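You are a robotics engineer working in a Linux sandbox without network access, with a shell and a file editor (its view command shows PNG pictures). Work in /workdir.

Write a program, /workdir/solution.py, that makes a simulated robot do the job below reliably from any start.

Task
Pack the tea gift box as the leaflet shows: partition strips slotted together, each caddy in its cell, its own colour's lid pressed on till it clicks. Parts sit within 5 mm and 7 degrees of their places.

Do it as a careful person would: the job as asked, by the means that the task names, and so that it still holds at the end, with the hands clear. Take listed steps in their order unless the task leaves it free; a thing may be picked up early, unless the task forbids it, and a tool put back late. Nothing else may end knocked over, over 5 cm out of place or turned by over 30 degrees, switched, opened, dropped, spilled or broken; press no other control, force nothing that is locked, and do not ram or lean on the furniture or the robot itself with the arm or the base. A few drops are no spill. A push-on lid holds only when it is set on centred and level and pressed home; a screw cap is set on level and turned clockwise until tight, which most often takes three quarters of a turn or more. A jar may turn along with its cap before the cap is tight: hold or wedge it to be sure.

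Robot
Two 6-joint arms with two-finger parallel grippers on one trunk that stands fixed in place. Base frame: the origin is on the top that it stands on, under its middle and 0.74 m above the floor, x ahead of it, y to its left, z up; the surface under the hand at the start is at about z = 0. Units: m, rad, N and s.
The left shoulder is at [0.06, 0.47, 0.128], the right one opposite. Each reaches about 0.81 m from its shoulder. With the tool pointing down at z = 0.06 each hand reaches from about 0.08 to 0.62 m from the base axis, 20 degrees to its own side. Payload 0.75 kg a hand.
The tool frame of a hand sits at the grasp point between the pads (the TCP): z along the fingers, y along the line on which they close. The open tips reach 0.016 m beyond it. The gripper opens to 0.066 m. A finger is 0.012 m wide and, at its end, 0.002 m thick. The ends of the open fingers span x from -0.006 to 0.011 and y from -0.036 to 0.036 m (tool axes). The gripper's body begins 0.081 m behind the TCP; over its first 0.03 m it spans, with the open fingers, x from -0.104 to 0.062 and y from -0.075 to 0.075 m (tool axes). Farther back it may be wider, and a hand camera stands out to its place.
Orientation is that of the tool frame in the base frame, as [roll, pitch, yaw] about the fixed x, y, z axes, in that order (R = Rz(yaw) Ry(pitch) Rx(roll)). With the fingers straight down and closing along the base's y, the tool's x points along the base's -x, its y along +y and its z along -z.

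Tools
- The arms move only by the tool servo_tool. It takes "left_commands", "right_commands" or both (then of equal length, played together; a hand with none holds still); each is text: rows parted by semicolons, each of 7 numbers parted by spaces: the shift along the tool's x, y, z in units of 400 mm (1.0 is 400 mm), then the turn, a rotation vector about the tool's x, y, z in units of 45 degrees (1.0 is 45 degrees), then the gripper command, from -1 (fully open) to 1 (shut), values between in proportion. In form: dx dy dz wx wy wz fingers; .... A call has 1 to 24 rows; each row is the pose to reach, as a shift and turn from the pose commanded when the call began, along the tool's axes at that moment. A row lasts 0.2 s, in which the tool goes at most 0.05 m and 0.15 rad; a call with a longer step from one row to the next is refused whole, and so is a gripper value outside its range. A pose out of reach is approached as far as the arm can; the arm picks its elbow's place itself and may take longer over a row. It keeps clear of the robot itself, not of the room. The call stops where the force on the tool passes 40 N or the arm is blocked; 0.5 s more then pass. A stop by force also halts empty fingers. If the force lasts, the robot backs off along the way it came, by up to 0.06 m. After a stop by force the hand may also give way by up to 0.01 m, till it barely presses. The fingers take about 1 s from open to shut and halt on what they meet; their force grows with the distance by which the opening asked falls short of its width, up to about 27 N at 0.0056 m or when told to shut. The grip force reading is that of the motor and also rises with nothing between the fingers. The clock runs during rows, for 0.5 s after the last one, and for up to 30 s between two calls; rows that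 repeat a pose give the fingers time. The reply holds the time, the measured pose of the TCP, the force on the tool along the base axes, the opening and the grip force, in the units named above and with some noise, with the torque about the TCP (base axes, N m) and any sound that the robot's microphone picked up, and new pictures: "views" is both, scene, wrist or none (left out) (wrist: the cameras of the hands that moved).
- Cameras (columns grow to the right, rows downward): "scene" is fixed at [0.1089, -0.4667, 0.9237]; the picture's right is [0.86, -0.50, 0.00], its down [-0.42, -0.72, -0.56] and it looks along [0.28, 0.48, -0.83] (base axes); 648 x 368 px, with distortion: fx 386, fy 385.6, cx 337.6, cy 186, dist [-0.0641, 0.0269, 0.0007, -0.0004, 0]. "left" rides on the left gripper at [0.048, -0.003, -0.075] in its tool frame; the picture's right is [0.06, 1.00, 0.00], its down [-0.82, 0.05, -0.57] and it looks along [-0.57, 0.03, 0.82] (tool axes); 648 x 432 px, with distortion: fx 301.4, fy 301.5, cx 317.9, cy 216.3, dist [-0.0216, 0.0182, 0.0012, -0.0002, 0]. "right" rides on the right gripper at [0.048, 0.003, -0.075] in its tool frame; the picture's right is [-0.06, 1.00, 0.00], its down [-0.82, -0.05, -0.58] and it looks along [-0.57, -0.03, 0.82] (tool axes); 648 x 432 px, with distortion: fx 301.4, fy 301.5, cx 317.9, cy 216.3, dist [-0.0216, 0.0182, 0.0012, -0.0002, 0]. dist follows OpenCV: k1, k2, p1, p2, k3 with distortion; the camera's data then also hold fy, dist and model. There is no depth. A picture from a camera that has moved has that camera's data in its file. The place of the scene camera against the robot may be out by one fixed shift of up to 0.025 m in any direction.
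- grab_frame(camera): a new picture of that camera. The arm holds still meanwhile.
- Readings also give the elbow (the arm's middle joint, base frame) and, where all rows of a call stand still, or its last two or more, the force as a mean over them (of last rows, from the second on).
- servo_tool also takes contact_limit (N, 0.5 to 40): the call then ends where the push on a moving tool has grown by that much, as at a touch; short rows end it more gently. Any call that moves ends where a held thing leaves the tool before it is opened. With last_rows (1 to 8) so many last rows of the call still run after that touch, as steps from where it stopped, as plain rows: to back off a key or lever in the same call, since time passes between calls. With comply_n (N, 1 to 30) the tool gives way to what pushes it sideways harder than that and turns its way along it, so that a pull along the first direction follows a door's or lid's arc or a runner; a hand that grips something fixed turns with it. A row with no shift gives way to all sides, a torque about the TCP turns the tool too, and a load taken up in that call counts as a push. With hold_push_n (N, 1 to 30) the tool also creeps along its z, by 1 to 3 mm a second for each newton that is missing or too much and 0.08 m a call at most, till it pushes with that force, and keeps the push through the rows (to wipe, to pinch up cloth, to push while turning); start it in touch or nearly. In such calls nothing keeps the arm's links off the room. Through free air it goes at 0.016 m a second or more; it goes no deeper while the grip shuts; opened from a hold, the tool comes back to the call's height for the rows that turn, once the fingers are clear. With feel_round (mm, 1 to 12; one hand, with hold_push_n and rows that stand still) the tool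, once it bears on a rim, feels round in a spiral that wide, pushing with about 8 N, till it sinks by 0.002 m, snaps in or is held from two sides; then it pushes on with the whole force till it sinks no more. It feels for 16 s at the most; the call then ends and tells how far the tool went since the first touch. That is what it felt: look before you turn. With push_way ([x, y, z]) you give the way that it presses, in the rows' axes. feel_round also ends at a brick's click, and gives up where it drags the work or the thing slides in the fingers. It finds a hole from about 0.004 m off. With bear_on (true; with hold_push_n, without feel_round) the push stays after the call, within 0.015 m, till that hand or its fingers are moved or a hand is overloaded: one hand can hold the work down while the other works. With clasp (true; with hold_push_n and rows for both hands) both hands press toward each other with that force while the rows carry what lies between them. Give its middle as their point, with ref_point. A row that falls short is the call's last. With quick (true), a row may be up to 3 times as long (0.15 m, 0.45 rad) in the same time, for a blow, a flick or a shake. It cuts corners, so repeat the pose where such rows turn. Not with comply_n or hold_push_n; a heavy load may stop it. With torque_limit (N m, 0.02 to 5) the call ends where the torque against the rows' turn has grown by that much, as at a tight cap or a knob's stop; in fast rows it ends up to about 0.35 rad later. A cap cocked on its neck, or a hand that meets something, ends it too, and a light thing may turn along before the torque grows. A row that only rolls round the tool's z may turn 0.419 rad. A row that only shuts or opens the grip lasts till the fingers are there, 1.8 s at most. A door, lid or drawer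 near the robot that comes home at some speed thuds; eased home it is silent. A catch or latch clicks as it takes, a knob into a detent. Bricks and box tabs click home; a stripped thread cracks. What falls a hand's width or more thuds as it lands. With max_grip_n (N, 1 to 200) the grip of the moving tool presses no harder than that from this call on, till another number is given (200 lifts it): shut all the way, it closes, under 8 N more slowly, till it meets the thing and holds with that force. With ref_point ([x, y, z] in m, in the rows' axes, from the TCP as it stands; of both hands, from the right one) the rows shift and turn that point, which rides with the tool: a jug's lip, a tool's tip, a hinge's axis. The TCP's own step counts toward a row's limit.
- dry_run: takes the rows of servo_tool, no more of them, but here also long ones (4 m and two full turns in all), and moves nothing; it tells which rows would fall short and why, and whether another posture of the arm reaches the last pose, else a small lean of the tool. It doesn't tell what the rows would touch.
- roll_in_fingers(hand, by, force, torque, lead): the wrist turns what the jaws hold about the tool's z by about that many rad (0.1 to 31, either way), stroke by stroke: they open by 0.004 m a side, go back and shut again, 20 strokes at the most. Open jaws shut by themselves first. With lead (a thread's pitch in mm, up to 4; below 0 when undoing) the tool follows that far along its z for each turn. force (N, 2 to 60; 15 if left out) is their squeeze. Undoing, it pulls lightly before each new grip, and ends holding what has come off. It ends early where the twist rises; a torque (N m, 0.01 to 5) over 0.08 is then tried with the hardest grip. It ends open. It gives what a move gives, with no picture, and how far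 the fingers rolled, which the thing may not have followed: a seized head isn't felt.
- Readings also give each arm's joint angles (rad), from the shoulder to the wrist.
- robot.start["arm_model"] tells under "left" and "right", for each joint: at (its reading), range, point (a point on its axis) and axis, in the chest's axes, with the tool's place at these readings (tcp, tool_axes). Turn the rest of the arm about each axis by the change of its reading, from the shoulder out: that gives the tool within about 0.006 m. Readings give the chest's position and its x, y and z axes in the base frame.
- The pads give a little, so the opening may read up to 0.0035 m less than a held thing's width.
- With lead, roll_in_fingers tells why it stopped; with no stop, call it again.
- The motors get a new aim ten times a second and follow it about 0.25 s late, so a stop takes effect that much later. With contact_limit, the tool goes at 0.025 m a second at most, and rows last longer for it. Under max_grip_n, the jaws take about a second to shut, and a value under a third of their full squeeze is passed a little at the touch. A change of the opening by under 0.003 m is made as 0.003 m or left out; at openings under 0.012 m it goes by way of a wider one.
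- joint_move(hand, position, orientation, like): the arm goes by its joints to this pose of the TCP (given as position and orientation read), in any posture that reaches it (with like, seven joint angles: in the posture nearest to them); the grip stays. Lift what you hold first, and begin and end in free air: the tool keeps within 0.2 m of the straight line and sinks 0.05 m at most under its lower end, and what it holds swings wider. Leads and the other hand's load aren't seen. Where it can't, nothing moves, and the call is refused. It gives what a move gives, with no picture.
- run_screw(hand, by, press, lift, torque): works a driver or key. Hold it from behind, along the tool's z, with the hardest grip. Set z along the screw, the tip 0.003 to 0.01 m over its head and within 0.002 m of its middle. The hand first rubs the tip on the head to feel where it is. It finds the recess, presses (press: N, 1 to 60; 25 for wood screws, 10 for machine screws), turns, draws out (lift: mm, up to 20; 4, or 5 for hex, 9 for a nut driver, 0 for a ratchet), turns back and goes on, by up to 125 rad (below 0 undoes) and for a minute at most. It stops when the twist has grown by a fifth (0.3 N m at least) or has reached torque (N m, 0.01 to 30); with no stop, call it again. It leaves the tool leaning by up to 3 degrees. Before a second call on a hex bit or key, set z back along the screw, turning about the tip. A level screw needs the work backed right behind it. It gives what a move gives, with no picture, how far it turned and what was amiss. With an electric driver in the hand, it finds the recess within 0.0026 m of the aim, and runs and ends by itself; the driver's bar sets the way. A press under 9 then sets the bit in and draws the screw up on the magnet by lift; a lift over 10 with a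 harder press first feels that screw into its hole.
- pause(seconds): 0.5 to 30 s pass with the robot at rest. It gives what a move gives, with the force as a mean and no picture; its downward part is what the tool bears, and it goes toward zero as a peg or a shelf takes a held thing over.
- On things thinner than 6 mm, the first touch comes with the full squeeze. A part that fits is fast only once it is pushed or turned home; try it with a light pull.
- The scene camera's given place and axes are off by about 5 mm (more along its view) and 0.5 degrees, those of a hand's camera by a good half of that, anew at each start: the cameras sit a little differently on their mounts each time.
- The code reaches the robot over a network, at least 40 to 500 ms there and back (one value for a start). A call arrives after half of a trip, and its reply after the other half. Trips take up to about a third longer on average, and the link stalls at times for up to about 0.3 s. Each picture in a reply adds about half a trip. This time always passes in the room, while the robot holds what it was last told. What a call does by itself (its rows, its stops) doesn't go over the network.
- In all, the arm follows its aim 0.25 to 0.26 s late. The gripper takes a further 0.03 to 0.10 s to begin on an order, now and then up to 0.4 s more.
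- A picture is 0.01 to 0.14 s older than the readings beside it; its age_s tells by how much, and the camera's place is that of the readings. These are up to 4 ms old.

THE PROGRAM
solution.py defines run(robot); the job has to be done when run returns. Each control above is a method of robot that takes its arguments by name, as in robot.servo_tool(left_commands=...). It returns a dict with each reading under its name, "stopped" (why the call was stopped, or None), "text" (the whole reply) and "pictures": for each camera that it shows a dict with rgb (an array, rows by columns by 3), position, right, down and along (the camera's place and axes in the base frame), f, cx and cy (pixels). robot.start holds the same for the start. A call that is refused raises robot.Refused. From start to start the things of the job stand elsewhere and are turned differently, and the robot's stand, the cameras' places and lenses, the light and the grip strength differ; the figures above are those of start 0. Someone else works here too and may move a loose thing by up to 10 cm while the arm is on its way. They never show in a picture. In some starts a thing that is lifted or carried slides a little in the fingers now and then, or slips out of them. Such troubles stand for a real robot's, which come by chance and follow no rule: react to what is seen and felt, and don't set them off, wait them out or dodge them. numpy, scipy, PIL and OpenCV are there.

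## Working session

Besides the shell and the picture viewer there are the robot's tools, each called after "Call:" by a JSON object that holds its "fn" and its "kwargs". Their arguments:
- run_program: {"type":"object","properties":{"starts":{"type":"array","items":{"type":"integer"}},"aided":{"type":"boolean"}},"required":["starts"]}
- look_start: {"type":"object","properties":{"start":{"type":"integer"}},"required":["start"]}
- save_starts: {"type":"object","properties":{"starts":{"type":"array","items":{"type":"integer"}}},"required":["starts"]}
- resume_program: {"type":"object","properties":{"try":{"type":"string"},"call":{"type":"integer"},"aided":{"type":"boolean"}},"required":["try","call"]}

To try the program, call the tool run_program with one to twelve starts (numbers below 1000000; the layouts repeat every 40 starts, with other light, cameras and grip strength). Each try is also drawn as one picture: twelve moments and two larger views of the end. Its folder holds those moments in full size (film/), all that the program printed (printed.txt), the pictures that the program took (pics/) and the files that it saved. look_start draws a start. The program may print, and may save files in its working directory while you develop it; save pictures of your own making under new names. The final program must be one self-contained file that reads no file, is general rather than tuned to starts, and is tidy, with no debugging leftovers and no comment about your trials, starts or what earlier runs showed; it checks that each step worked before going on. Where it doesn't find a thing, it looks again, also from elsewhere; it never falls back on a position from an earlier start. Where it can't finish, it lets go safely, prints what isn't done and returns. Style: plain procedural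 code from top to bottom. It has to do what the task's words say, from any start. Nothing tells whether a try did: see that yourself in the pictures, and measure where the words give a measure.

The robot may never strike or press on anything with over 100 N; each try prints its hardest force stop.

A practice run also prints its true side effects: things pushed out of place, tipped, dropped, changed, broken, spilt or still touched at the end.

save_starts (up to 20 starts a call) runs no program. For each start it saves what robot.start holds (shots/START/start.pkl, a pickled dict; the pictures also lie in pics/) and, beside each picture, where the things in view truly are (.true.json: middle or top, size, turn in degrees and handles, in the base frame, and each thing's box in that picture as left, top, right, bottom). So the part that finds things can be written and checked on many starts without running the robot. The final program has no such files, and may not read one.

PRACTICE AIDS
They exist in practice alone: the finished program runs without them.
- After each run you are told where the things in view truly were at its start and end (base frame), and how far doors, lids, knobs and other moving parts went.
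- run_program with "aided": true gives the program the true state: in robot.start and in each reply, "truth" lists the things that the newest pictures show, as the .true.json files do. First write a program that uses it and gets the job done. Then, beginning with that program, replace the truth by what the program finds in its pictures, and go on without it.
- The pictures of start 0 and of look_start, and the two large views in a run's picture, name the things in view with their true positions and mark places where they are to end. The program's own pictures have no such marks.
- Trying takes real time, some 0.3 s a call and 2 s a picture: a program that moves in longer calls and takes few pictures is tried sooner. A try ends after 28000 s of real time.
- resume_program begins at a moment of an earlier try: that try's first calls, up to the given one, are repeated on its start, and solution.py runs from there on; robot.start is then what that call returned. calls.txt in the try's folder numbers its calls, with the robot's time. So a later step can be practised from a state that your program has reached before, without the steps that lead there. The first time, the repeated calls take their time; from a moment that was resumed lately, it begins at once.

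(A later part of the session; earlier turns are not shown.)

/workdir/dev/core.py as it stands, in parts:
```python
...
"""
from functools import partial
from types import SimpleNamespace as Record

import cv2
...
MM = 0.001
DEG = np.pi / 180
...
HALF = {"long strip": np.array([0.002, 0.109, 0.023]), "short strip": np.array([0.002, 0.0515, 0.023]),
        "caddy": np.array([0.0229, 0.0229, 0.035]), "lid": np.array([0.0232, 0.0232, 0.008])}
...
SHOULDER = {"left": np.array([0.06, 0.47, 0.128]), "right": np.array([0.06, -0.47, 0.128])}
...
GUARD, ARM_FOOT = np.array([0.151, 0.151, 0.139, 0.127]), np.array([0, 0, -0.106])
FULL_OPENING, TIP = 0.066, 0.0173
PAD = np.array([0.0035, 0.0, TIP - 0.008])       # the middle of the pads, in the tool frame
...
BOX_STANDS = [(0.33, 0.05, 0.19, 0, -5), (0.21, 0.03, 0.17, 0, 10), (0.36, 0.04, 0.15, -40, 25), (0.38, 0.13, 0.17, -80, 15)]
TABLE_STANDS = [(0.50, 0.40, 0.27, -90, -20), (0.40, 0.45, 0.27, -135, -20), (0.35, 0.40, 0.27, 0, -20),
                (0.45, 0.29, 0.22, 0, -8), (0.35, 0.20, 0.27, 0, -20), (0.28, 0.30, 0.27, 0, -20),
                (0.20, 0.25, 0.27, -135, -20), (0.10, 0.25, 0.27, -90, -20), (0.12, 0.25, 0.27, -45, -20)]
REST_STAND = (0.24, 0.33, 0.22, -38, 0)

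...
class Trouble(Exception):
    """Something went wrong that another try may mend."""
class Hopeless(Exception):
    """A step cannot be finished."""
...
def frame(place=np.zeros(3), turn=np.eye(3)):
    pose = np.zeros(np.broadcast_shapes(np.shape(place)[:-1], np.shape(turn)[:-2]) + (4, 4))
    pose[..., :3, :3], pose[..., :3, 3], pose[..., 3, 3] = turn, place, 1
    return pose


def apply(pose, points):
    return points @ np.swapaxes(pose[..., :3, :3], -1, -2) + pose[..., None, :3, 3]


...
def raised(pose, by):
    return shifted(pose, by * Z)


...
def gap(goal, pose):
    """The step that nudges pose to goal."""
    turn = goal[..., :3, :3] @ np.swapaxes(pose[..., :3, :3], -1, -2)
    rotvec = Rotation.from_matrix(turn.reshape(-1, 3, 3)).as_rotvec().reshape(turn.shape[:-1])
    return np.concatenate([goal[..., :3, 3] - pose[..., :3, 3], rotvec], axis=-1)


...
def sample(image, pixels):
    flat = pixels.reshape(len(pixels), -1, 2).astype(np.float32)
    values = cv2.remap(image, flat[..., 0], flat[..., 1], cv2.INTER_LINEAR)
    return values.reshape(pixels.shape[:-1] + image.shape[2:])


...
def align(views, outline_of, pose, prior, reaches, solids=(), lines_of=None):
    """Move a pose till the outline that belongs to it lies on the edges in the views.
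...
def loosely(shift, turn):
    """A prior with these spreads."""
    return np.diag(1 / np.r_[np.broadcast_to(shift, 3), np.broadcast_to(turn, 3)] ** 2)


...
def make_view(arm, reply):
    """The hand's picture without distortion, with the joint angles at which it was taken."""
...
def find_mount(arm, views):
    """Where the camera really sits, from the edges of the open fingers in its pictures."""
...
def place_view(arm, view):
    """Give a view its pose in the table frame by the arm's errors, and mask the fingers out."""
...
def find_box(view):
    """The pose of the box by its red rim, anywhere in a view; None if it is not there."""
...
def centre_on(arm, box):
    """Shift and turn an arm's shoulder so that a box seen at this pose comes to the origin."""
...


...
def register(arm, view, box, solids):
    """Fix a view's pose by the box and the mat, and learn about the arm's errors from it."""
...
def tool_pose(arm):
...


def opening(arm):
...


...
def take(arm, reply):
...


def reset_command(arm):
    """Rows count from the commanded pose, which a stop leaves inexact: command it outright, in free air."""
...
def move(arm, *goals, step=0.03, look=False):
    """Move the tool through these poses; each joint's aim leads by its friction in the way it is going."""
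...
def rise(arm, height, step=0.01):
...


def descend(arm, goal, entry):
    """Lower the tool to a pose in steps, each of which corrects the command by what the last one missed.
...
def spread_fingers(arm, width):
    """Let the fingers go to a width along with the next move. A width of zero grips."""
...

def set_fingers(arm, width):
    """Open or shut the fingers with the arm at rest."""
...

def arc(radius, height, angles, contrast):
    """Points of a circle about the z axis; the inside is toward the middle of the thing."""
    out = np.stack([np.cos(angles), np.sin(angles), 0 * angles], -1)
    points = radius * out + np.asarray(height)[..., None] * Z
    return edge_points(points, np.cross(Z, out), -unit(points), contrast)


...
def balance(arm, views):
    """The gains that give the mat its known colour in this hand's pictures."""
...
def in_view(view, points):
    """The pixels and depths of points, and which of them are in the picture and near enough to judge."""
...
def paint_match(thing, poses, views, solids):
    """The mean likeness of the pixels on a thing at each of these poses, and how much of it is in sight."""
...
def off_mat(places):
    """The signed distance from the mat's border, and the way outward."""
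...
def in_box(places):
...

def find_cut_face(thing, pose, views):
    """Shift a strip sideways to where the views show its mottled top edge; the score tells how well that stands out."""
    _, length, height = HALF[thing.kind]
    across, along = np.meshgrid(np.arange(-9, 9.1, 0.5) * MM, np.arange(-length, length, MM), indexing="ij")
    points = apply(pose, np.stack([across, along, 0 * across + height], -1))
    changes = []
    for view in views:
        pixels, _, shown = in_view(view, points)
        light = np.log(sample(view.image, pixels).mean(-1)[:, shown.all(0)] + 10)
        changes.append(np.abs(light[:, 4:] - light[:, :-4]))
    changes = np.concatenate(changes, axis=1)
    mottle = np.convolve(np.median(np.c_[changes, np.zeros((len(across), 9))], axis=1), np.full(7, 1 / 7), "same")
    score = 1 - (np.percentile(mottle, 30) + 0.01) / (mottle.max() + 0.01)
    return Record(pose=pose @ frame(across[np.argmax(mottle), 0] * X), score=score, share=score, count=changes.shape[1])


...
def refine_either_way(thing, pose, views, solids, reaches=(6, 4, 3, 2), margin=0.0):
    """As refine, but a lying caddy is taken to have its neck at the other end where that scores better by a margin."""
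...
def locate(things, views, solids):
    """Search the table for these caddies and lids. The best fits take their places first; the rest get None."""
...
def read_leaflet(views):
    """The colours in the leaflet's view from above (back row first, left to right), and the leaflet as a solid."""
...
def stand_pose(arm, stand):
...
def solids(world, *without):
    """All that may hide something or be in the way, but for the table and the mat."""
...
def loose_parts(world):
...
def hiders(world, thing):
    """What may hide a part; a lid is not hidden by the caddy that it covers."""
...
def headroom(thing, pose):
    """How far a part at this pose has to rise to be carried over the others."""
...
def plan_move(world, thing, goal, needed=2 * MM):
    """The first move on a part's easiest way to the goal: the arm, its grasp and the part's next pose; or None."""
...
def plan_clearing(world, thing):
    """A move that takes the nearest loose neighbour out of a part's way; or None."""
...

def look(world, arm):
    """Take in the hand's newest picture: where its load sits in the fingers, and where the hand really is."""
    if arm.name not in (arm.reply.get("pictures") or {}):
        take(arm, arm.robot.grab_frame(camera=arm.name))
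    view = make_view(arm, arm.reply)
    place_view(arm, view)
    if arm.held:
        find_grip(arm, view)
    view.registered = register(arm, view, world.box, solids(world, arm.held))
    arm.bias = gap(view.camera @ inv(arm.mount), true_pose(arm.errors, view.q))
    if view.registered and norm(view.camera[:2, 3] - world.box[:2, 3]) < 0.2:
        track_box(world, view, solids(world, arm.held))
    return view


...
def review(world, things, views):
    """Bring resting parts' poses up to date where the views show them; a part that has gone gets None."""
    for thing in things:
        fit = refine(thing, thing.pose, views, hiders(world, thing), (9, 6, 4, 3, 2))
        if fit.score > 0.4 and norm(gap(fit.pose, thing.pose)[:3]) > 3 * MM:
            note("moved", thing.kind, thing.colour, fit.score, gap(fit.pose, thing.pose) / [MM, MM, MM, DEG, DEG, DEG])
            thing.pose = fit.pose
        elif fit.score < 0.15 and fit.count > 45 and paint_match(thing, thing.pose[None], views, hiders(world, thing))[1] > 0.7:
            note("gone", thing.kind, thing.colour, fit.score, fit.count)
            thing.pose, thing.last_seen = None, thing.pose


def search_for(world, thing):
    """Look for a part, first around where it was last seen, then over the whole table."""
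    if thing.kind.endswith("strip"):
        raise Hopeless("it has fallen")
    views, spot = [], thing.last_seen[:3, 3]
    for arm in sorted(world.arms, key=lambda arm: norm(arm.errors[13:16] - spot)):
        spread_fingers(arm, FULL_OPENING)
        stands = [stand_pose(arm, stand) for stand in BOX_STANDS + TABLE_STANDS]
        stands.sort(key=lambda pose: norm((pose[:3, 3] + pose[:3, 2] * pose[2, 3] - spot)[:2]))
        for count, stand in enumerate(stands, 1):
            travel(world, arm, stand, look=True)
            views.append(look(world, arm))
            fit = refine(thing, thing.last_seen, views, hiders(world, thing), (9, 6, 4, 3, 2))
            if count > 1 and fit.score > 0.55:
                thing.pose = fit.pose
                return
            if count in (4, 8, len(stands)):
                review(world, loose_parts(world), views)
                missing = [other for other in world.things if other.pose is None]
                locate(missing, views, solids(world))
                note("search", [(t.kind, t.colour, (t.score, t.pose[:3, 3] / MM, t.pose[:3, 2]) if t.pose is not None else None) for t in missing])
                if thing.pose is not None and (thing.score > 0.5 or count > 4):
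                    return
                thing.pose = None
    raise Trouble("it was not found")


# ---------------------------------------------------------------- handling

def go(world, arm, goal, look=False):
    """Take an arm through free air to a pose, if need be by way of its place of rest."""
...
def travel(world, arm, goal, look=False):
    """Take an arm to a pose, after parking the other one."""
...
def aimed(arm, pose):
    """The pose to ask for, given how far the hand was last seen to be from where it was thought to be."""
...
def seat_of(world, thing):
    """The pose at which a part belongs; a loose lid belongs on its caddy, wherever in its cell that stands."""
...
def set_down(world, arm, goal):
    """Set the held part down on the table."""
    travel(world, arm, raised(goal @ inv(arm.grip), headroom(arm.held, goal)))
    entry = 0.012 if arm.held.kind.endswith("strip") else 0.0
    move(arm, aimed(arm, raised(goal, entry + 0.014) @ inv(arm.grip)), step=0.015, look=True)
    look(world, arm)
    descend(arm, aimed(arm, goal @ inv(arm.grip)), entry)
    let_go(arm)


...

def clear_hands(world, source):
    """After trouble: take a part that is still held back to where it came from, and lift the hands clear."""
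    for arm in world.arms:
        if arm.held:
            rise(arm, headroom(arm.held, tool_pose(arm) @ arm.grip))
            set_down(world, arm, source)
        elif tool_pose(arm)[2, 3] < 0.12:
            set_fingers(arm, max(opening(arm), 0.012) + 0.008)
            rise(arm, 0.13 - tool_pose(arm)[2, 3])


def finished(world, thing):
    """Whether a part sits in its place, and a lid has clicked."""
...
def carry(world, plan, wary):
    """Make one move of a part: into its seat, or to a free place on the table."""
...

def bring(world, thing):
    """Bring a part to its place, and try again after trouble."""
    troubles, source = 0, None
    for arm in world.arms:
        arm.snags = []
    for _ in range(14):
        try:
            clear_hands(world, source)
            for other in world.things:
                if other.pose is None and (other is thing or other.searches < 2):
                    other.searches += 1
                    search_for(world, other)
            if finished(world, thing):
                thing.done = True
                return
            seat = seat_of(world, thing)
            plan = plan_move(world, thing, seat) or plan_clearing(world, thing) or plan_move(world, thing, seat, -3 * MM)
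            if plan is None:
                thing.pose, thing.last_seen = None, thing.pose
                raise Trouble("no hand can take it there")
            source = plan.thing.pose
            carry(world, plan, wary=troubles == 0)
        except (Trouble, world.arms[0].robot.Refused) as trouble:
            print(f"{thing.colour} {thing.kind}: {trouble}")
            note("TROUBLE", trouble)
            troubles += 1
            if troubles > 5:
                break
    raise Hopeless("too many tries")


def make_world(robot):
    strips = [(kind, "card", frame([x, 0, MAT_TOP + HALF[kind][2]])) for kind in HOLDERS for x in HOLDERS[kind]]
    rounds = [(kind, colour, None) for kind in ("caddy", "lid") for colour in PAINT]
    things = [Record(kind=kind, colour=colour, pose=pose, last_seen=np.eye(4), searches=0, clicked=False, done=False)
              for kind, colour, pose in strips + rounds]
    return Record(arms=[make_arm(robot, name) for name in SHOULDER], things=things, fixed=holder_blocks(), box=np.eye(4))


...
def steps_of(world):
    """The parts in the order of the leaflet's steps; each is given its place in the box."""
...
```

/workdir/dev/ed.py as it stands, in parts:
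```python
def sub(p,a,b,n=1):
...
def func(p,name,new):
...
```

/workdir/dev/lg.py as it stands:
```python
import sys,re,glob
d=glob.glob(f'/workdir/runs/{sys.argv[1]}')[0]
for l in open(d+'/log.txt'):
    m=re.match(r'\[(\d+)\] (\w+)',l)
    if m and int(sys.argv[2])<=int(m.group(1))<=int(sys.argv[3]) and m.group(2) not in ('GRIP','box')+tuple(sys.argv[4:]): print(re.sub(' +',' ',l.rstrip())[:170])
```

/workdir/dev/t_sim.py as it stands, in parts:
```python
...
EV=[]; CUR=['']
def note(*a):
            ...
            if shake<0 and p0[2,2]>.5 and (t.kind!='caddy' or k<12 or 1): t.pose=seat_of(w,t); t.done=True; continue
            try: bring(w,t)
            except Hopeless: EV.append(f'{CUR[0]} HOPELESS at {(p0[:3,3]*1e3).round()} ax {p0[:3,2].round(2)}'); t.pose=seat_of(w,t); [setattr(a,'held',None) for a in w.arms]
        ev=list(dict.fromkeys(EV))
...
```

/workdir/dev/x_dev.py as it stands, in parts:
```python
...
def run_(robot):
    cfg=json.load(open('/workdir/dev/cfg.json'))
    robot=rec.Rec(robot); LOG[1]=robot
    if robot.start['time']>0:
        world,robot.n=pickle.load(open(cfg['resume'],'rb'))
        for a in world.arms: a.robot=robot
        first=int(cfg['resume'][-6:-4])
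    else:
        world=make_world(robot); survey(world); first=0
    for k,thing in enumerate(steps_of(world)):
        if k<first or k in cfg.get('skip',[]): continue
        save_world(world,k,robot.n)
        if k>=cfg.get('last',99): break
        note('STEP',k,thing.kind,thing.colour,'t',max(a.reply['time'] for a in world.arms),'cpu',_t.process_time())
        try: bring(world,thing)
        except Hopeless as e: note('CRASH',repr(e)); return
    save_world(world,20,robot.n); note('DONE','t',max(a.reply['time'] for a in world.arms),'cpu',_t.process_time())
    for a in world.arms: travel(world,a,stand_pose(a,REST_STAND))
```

```bash
cd /workdir/dev; for s in 6:428 9:463 14:171; do python lg.py 022_start${s%:*} $((${s#*:}-3)) ${s#*:} | cut -c1-90; done; python - <<'E'
from ed import *
import re,glob
for f in glob.glob('s/*.py'):
    s=open(f).read()
    s=re.sub(r'(\w+(?:\.held)?)\.kind\.endswith\("strip"\)',r'is_strip(\1)',s); open(f,'w').write(s)
sub('60','def arc(','''def is_strip(thing):
    return thing.kind.endswith("strip")


def arc(''')
sub('60','score = 1 - (np.percentile(mottle, 30)','score = 0.85 - (np.percentile(mottle, 30)')
sub('60','score=score, share=score, count=changes.shape[1])','score=score, share=0.0, count=changes.shape[1])')
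func('60','refine','''
def measure_strip(thing, pose, views, solids):
    """Find a standing strip near a pose; in its holder, views from the side also tell where its ends are."""
    if not in_box(pose[:3, 3]):
        prior = loosely([MM, 4 * MM, 0.2 * MM], [0.1 * DEG, 0.5 * DEG, 0.5 * DEG])
        pose = align(views, partial(outline_of, thing), pose, prior, (12, 9, 6, 4, 3, 2), solids).pose
    return Record(pose=pose, score=max(find_cut_face(thing, pose, [view]).score for view in views))


def refine(thing, pose, views, solids, reaches=(6, 4, 3, 2)):
    """Fit a resting caddy's or lid's pose to the views; the score tells how well outline and paint agree."""
    astride = abs(off_mat(pose[:3, 3])[0] - 0.01) < 0.03
    prior = loosely([0.01, 0.01, 0.003 if astride else 0.0005], [0.12 if astride else 0.01] * 2 + [0.2])
    views = [view for view in views if norm(view.camera[:3, 3] - pose[:3, 3]) < 0.5]
    fit = align(views, partial(outline_of, thing), pose, prior, reaches, solids)
    paint = paint_match(thing, fit.pose[None], views, solids)[0][0]
    fit.score = fit.share * fit.count / (fit.count + 15) * min(1, 0.2 + 1.3 * paint)
    return fit
''')
func('60','find_cut_face','''
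def find_cut_face(thing, pose, view):
    """Shift a strip sideways to where a view shows its mottled top edge; the score tells how well that stands out."""
    _, length, height = HALF[thing.kind]
    across, along = np.meshgrid(np.arange(-9, 9.1, 0.5) * MM, np.arange(-length, length, MM), indexing="ij")
    pixels, _, shown = in_view(view, apply(pose, np.stack([across, along, 0 * across + height], -1)))
    light = np.log(sample(view.image, pixels).mean(-1)[:, shown.all(0)] + 10)
    changes = np.c_[np.abs(light[:, 4:] - light[:, :-4]), np.zeros((len(light), 9))]
    mottle = np.convolve(np.median(changes, axis=1), np.full(7, 1 / 7), "same")
    return Record(pose=pose @ frame(across[np.argmax(mottle), 0] * X), share=0.0, count=0,
                  score=0.85 - (np.percentile(mottle, 30) + 0.01) / (mottle.max() + 0.01))
''')
sub('60','find_cut_face(thing, pose, [view])','find_cut_face(thing, pose, view)')
func('80','survey','''
def calibrate(world, arm):
    """Take an arm's pictures of the whole table and learn its errors from them. Gives the views."""
    views = []
    for stand in BOX_STANDS + TABLE_STANDS:
        move(arm, stand_pose(arm, stand), step=0.04, look=True)
        views.append(newest_view(arm))
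        reset_command(arm)
    move(arm, stand_pose(arm, REST_STAND))
    find_mount(arm, views[:len(BOX_STANDS)])
    for first in views:
        place_view(arm, first)
        box = find_box(first)
        if box is not None:
            break
    else:
        raise Hopeless("the box was not found")
    centre_on(arm, box)
    for view in [first] + views + views:
        register(arm, view, world.box, solids(world))
    if len(arm.sightings) < 4:
        raise Hopeless(f"the {arm.name} hand could not tell where it is")
    balance(arm, views)
    note("calibrated", arm.name, len(arm.sightings))
    return views


def survey(world):
    """Calibrate both arms, read the leaflet and find all parts; those not found are searched for later."""
    for arm in world.arms:
        reset_command(arm)
        move(arm, stand_pose(arm, REST_STAND))
    views = [view for arm in world.arms for view in calibrate(world, arm)]
    world.layout, sure, leaflet = read_leaflet(views)
    for arm, stand in product(world.arms, LEAFLET_STANDS):
        if sure < 0.3:
            travel(world, arm, stand_pose(arm, stand), look=True)
            views.append(look(world, arm))
            world.layout, sure, leaflet = read_leaflet(views)
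    note("leaflet", sure, "".join(colour[:3] for colour in world.layout), leaflet[0][1, 3])
    if sure < 0.1:
        raise Hopeless("the leaflet could not be read")
    left, right = (arm.errors[13:16] * [1, 1, 0] for arm in world.arms)
    world.fixed += [leaflet, (frame(left), ARM_BASE, True), (frame(right), ARM_BASE, True),
                    (frame((left + right) / 2 - SHOULDER["left"][0] * X), POST, True)]
    for thing in filter(is_strip, world.things):
        fit = measure_strip(thing, thing.pose, views, solids(world, thing))
        note(thing.kind, fit.score, gap(fit.pose, thing.pose) / [MM, MM, MM, DEG, DEG, DEG])
        thing.pose = fit.pose
    locate([thing for thing in world.things if thing.pose is None], views, solids(world))
    note("found", [(t.kind[0] + t.colour, round(float(t.score), 2) if t.pose is not None else None) for t in world.things[4:]])
''')
sub('80','''    if arm.name not in (arm.reply.get("pictures") or {}):
        take(arm, arm.robot.grab_frame(camera=arm.name))
    view = make_view(arm, arm.reply)
''','''    view = newest_view(arm)
''')
sub('80','def look(','''def newest_view(arm):
    if arm.name not in (arm.reply.get("pictures") or {}):
        take(arm, arm.robot.grab_frame(camera=arm.name))
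    return make_view(arm, arm.reply)


def lose(thing):
    """Mark a part as one that has to be searched for."""
    thing.pose, thing.last_seen = None, thing.pose


def look(''')
sub('80','thing.pose, thing.last_seen = None, thing.pose\n        raise','lose(thing)\n        raise')
sub('80','thing.pose, thing.last_seen = None, thing.pose\n                raise','lose(thing)\n                raise')
sub('80','''fit.score, fit.count)
            thing.pose, thing.last_seen = None, thing.pose''','''fit.score, fit.count)
            lose(thing)''')
sub('10','from functools import partial\n','from functools import partial\nfrom itertools import product\n')
sub('10','REST_STAND =','LEAFLET_STANDS = [(0.40, 0.10, 0.24, 0, 15), (0.36, 0.0, 0.22, -15, 25)]\nREST_STAND =')
sub('10','FULL_OPENING, TIP =','ARM_BASE, POST = np.array([0.1, 0.1, 0.02]), np.array([0.05, 0.05, 0.6])      # half sizes\nFULL_OPENING, TIP =')
func('80','search_for','''
def search_for(world, thing):
    """Look for a part, first where it was last seen, then around there, then over the whole table."""
    views, spot = [], thing.last_seen[:3, 3]
    for arm in sorted(world.arms, key=lambda arm: norm(arm.errors[13:16] - spot)):
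        spread_fingers(arm, FULL_OPENING)
        stands = [stand_pose(arm, stand) for stand in BOX_STANDS + TABLE_STANDS]
        stands.sort(key=lambda pose: norm((pose[:3, 3] + pose[:3, 2] * pose[2, 3] - spot)[:2]))
        for count, stand in enumerate(stands, 1):
            travel(world, arm, stand, look=True)
            views.append(look(world, arm))
            if is_strip(thing):
                fit = measure_strip(thing, thing.last_seen, views, solids(world))
                found = count > 3 and fit.score > 0.3
            else:
                fit = refine_either_way(thing, thing.last_seen, views, hiders(world, thing), (9, 6, 4, 3, 2))
                found = count > 1 and fit.score > 0.55
            if found:
                thing.pose = fit.pose
                return
            if count in (4, 8, len(stands)):
                review(world, loose_parts(world), views)
                missing = [other for other in world.things if other.pose is None and not is_strip(other)]
                locate(missing, views, solids(world))
                note("search", [(t.kind, t.colour, (float(t.score), t.pose[:3, 3] / MM, t.pose[:3, 2]) if t.pose is not None else None) for t in missing])
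                if thing.pose is not None and (thing.score > 0.5 or count > 4):
                    return
                thing.pose = None
    raise Trouble(f"the {thing.colour} {thing.kind} was not found")
''')
sub('80','''    if is_strip(thing):
        return view
    fit = refine_either_way(thing, thing.pose, [view], hiders(world, thing), (14, 9, 6, 4, 3, 2), margin=0.1)
''','''    if is_strip(thing):
        fit = find_cut_face(thing, thing.pose, view)
    else:
        fit = refine_either_way(thing, thing.pose, [view], hiders(world, thing), (14, 9, 6, 4, 3, 2), margin=0.1)
''')
sub('80','''    descend(arm, aimed(arm, goal @ inv(arm.grip)), entry)
    let_go(arm)''','''    descend(arm, aimed(arm, goal @ inv(arm.grip)), entry)
    let_go(arm, goal)''')
sub('80','''    let_go(arm)
    thing.pose, thing.clicked = goal, thing.clicked or "snap" in arm.heard''','''    let_go(arm, goal)
    thing.clicked |= "snap" in arm.heard''')
func('80','let_go','''
def let_go(arm, pose):
    """Leave the held part at this pose: open the fingers a little and draw them up."""
    thing, arm.held = arm.held, None
    thing.pose = pose
    set_fingers(arm, 2 * HALF[thing.kind][0] + 0.011)
    rise(arm, 0.03, 0.008)
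    reset_command(arm)
''')
func('80','settled','')
func('80','clear_hands','''
def clear_hands(world):
    """After trouble: take a part that is still held back to where it came from, and lift the hands clear."""
    for arm in world.arms:
        thing = arm.held
        if thing:
            rise(arm, headroom(thing, tool_pose(arm) @ arm.grip))
            set_down(world, arm, thing.pose)
            lose(thing)
        if tool_pose(arm)[2, 3] < 0.12:
            set_fingers(arm, max(opening(arm), 0.012) + 0.008)
            rise(arm, 0.13 - tool_pose(arm)[2, 3])
''')
func('80','bring','''
def bring(world, thing):
    """Bring a part to its place, and try again after trouble. Gives up after too many tries."""
    troubles = 0
    for arm in world.arms:
        arm.snags = []
    for _ in range(14):
        try:
            if troubles:
                clear_hands(world)
            for other in world.things:
                if other.pose is None and (other is thing or other.searches < 2):
                    other.searches += 1
                    search_for(world, other)
            thing.done = finished(world, thing)
            if thing.done or troubles > 5:
                return
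            seat = seat_of(world, thing)
            plan = plan_move(world, thing, seat) or plan_clearing(world, thing) or plan_move(world, thing, seat, -3 * MM)
            if plan is None:
                lose(thing)
                raise Trouble("no hand can take it there")
            carry(world, plan, wary=troubles == 0)
        except (Trouble, world.arms[0].robot.Refused) as trouble:
            print(f"{thing.colour} {thing.kind}: {trouble}")
            note("TROUBLE", trouble)
            troubles += 1
            if thing.pose is None and thing.searches > 4:
                return
''')
s=open('s/80_work.py').read(); a=s.index('def make_world(')
open('s/80_work.py','w').write(s[:a])
open('s/90_main.py','w').write('# ---------------------------------------------------------------- the job\n\n'+s[a:].rstrip()+'''


def can_begin(world, thing, earlier):
    """A step needs all strips before it, and a lid needs its caddy."""
    return all(other.done for other in earlier if is_strip(other) or other.colour == thing.colour)


def withdraw(world):
    """Put down whatever is held and park both hands."""
    for arm in world.arms:
        try:
            clear_hands(world)
            go(world, arm, stand_pose(arm, REST_STAND))
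        except (Trouble, arm.robot.Refused) as trouble:
            print(f"The {arm.name} hand could not be parked: {trouble}")
            if arm.held:
                descend(arm, raised(tool_pose(arm), -tool_pose(arm)[2, 3]), 0.0)
                let_go(arm, None)


def run(robot):
    world = make_world(robot)
    try:
        survey(world)
        steps = steps_of(world)
        for count, thing in enumerate(steps):
            if can_begin(world, thing, steps[:count]):
                bring(world, thing)
    except (Trouble, Hopeless, robot.Refused) as trouble:
        print(f"Cannot go on: {trouble}")
    withdraw(world)
    undone = [f"{thing.colour} {thing.kind}" for thing in world.things if not thing.done]
    print("Not done: " + ", ".join(undone) if undone else "The box is packed.")
''')
s=open('x_dev.py').read()
s=s.replace('''        try: bring(world,thing)
        except Hopeless as e: note('CRASH',repr(e)); return
''','''        bring(world,thing)
        if not thing.done: note('CRASH','not done'); withdraw(world); return
''').replace("    for a in world.arms: travel(world,a,stand_pose(a,REST_STAND))","    withdraw(world)")
open('x_dev.py','w').write(s)
sub('t_sim.py','''            try: bring(w,t)
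            except Hopeless: EV''','''            bring(w,t)
            if not t.done: EV''')
E
echo '{}' > cfg.json; python build.py x_dev; python t_sim.py 0 0 3; grep -n "is_strip" core.py | wc -l; python -m pyflakes core.py 2>&1 | grep -v "'note'" | head
```

```text
[426] down [ 0.6 -0.3 2. 0.1 -0.2 -0.2] 4.2 [ 1.2 -1. 0.9]
[427] width 0.0444 32.8
[428] STOP stopped in row 9 (right hand): the held thing left the tool; the commanded pose
[428] TROUBLE it slipped out of the fingers
[461] down [-0.6 0.6 0.2 0.2 0.1 -0.2] 4.8 [-0.1 0.3 0.1]
[462] width 0.0444 33.6
[463] STOP stopped in row 6 (left hand): the held thing left the tool; the commanded pose 
[463] TROUBLE it slipped out of the fingers
[169] down [-0.3 -0.6 0.3 -0.3 -0.1 0. ] 4.8 [ 0.3 0.5 -0.8]
[170] width 0.0447 28.7
[171] STOP stopped in row 5 (left hand): the held thing left the tool; the commanded pose 
[171] TROUBLE it slipped out of the fingers
18
python3.13: No module named pyflakes
```

```bash
cd /workdir/dev; ls; wc -l s/*.py; cat cfg.json; cat build.py; cat x_dev.py
```

```text
__pycache__
ba.py
build.py
cam.py
cfg.json
core.py
ed.py
errm.py
fin.py
fing.py
fing2.py
kin.py
lg.py
mont.py
mosaic.py
mv.py
off.py
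pics.py
plot.py
rec.py
s
s_v17
st.py
summ.py
t_body.py
t_cal.py
t_cov.py
t_dim.py
t_dir.py
t_f.py
t_h.py
t_hold.py
t_jump.py
t_lag.py
t_lag2.py
t_leaf.py
t_load.py
t_ly.py
t_n.py
t_plan.py
t_pr.py
t_q.py
t_q2.py
t_search.py
t_shape.py
t_sim.py
t_stiff.py
t_tr.py
viz.py
x_desc.py
x_dev.py
x_dry.py
x_fing.py
x_move.py
x_press.py
x_ramp.py
x_survey.py
   89 s/10_head.py
  113 s/20_geom.py
  150 s/30_edges.py
  186 s/40_calib.py
  151 s/50_move.py
  299 s/60_things.py
  188 s/70_plan.py
  383 s/80_work.py
   59 s/90_main.py
 1618 total
{}
import glob,sys
def src(): return ''.join(open(f).read() for f in sorted(glob.glob('/workdir/dev/s/*.py')))
if __name__=='__main__':
    s=src(); open('/workdir/dev/core.py','w').write(s)
    if len(sys.argv)>1:
        for f in sys.argv[1:]:
            if f!='final': s+='\n\n'+open(f'/workdir/dev/{f}.py').read()
        open('/workdir/solution.py','w').write(s.rstrip()+'\n')
import sys, pickle, json, os, time as _t
sys.path.insert(0,'/workdir/dev'); import rec
np.set_printoptions(linewidth=200,suppress=True,precision=1)
LOG=[None,None]
def note(*a):
    if LOG[0] is None: LOG[0]=open('log.txt','w')
    print(f"[{LOG[1].n if LOG[1] else 0}]",*[f"{x:.3g}" if isinstance(x,float) else x for x in a],file=LOG[0],flush=True)
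def describe(p):
    h,pi,r=Rotation.from_matrix(p[:3,:3]@np.diag([-1.,1,-1])).as_euler('ZYX',degrees=True)
    return f"({p[0,3]*1e3:.0f},{p[1,3]*1e3:.0f},{p[2,3]*1e3:.0f} h{h:.0f} l{-pi:.0f} r{r:.0f})"
def save_world(world,k,n):
    arms=world.arms; keep=[(a.robot,a.reply) for a in arms]
    for a in arms: a.robot=None; a.reply={x:y for x,y in a.reply.items() if x!='pictures'}
    pickle.dump((world,n),open(f'w{k:02d}.pkl','wb'))
    for a,(r,p) in zip(arms,keep): a.robot=r; a.reply=p
def run(robot):
    try: run_(robot)
    except Exception as e:
        import traceback; note('CRASH',repr(e)); traceback.print_exc(file=LOG[0]); LOG[0].flush()
def run_(robot):
    cfg=json.load(open('/workdir/dev/cfg.json'))
    robot=rec.Rec(robot); LOG[1]=robot
    if robot.start['time']>0:
        world,robot.n=pickle.load(open(cfg['resume'],'rb'))
        for a in world.arms: a.robot=robot
        first=int(cfg['resume'][-6:-4])
    else:
        world=make_world(robot); survey(world); first=0
    for k,thing in enumerate(steps_of(world)):
        if k<first or k in cfg.get('skip',[]): continue
        save_world(world,k,robot.n)
        if k>=cfg.get('last',99): break
        note('STEP',k,thing.kind,thing.colour,'t',max(a.reply['time'] for a in world.arms),'cpu',_t.process_time())
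        bring(world,thing)
        if not thing.done: note('CRASH','not done'); withdraw(world); return
    save_world(world,20,robot.n); note('DONE','t',max(a.reply['time'] for a in world.arms),'cpu',_t.process_time())
    withdraw(world)
```

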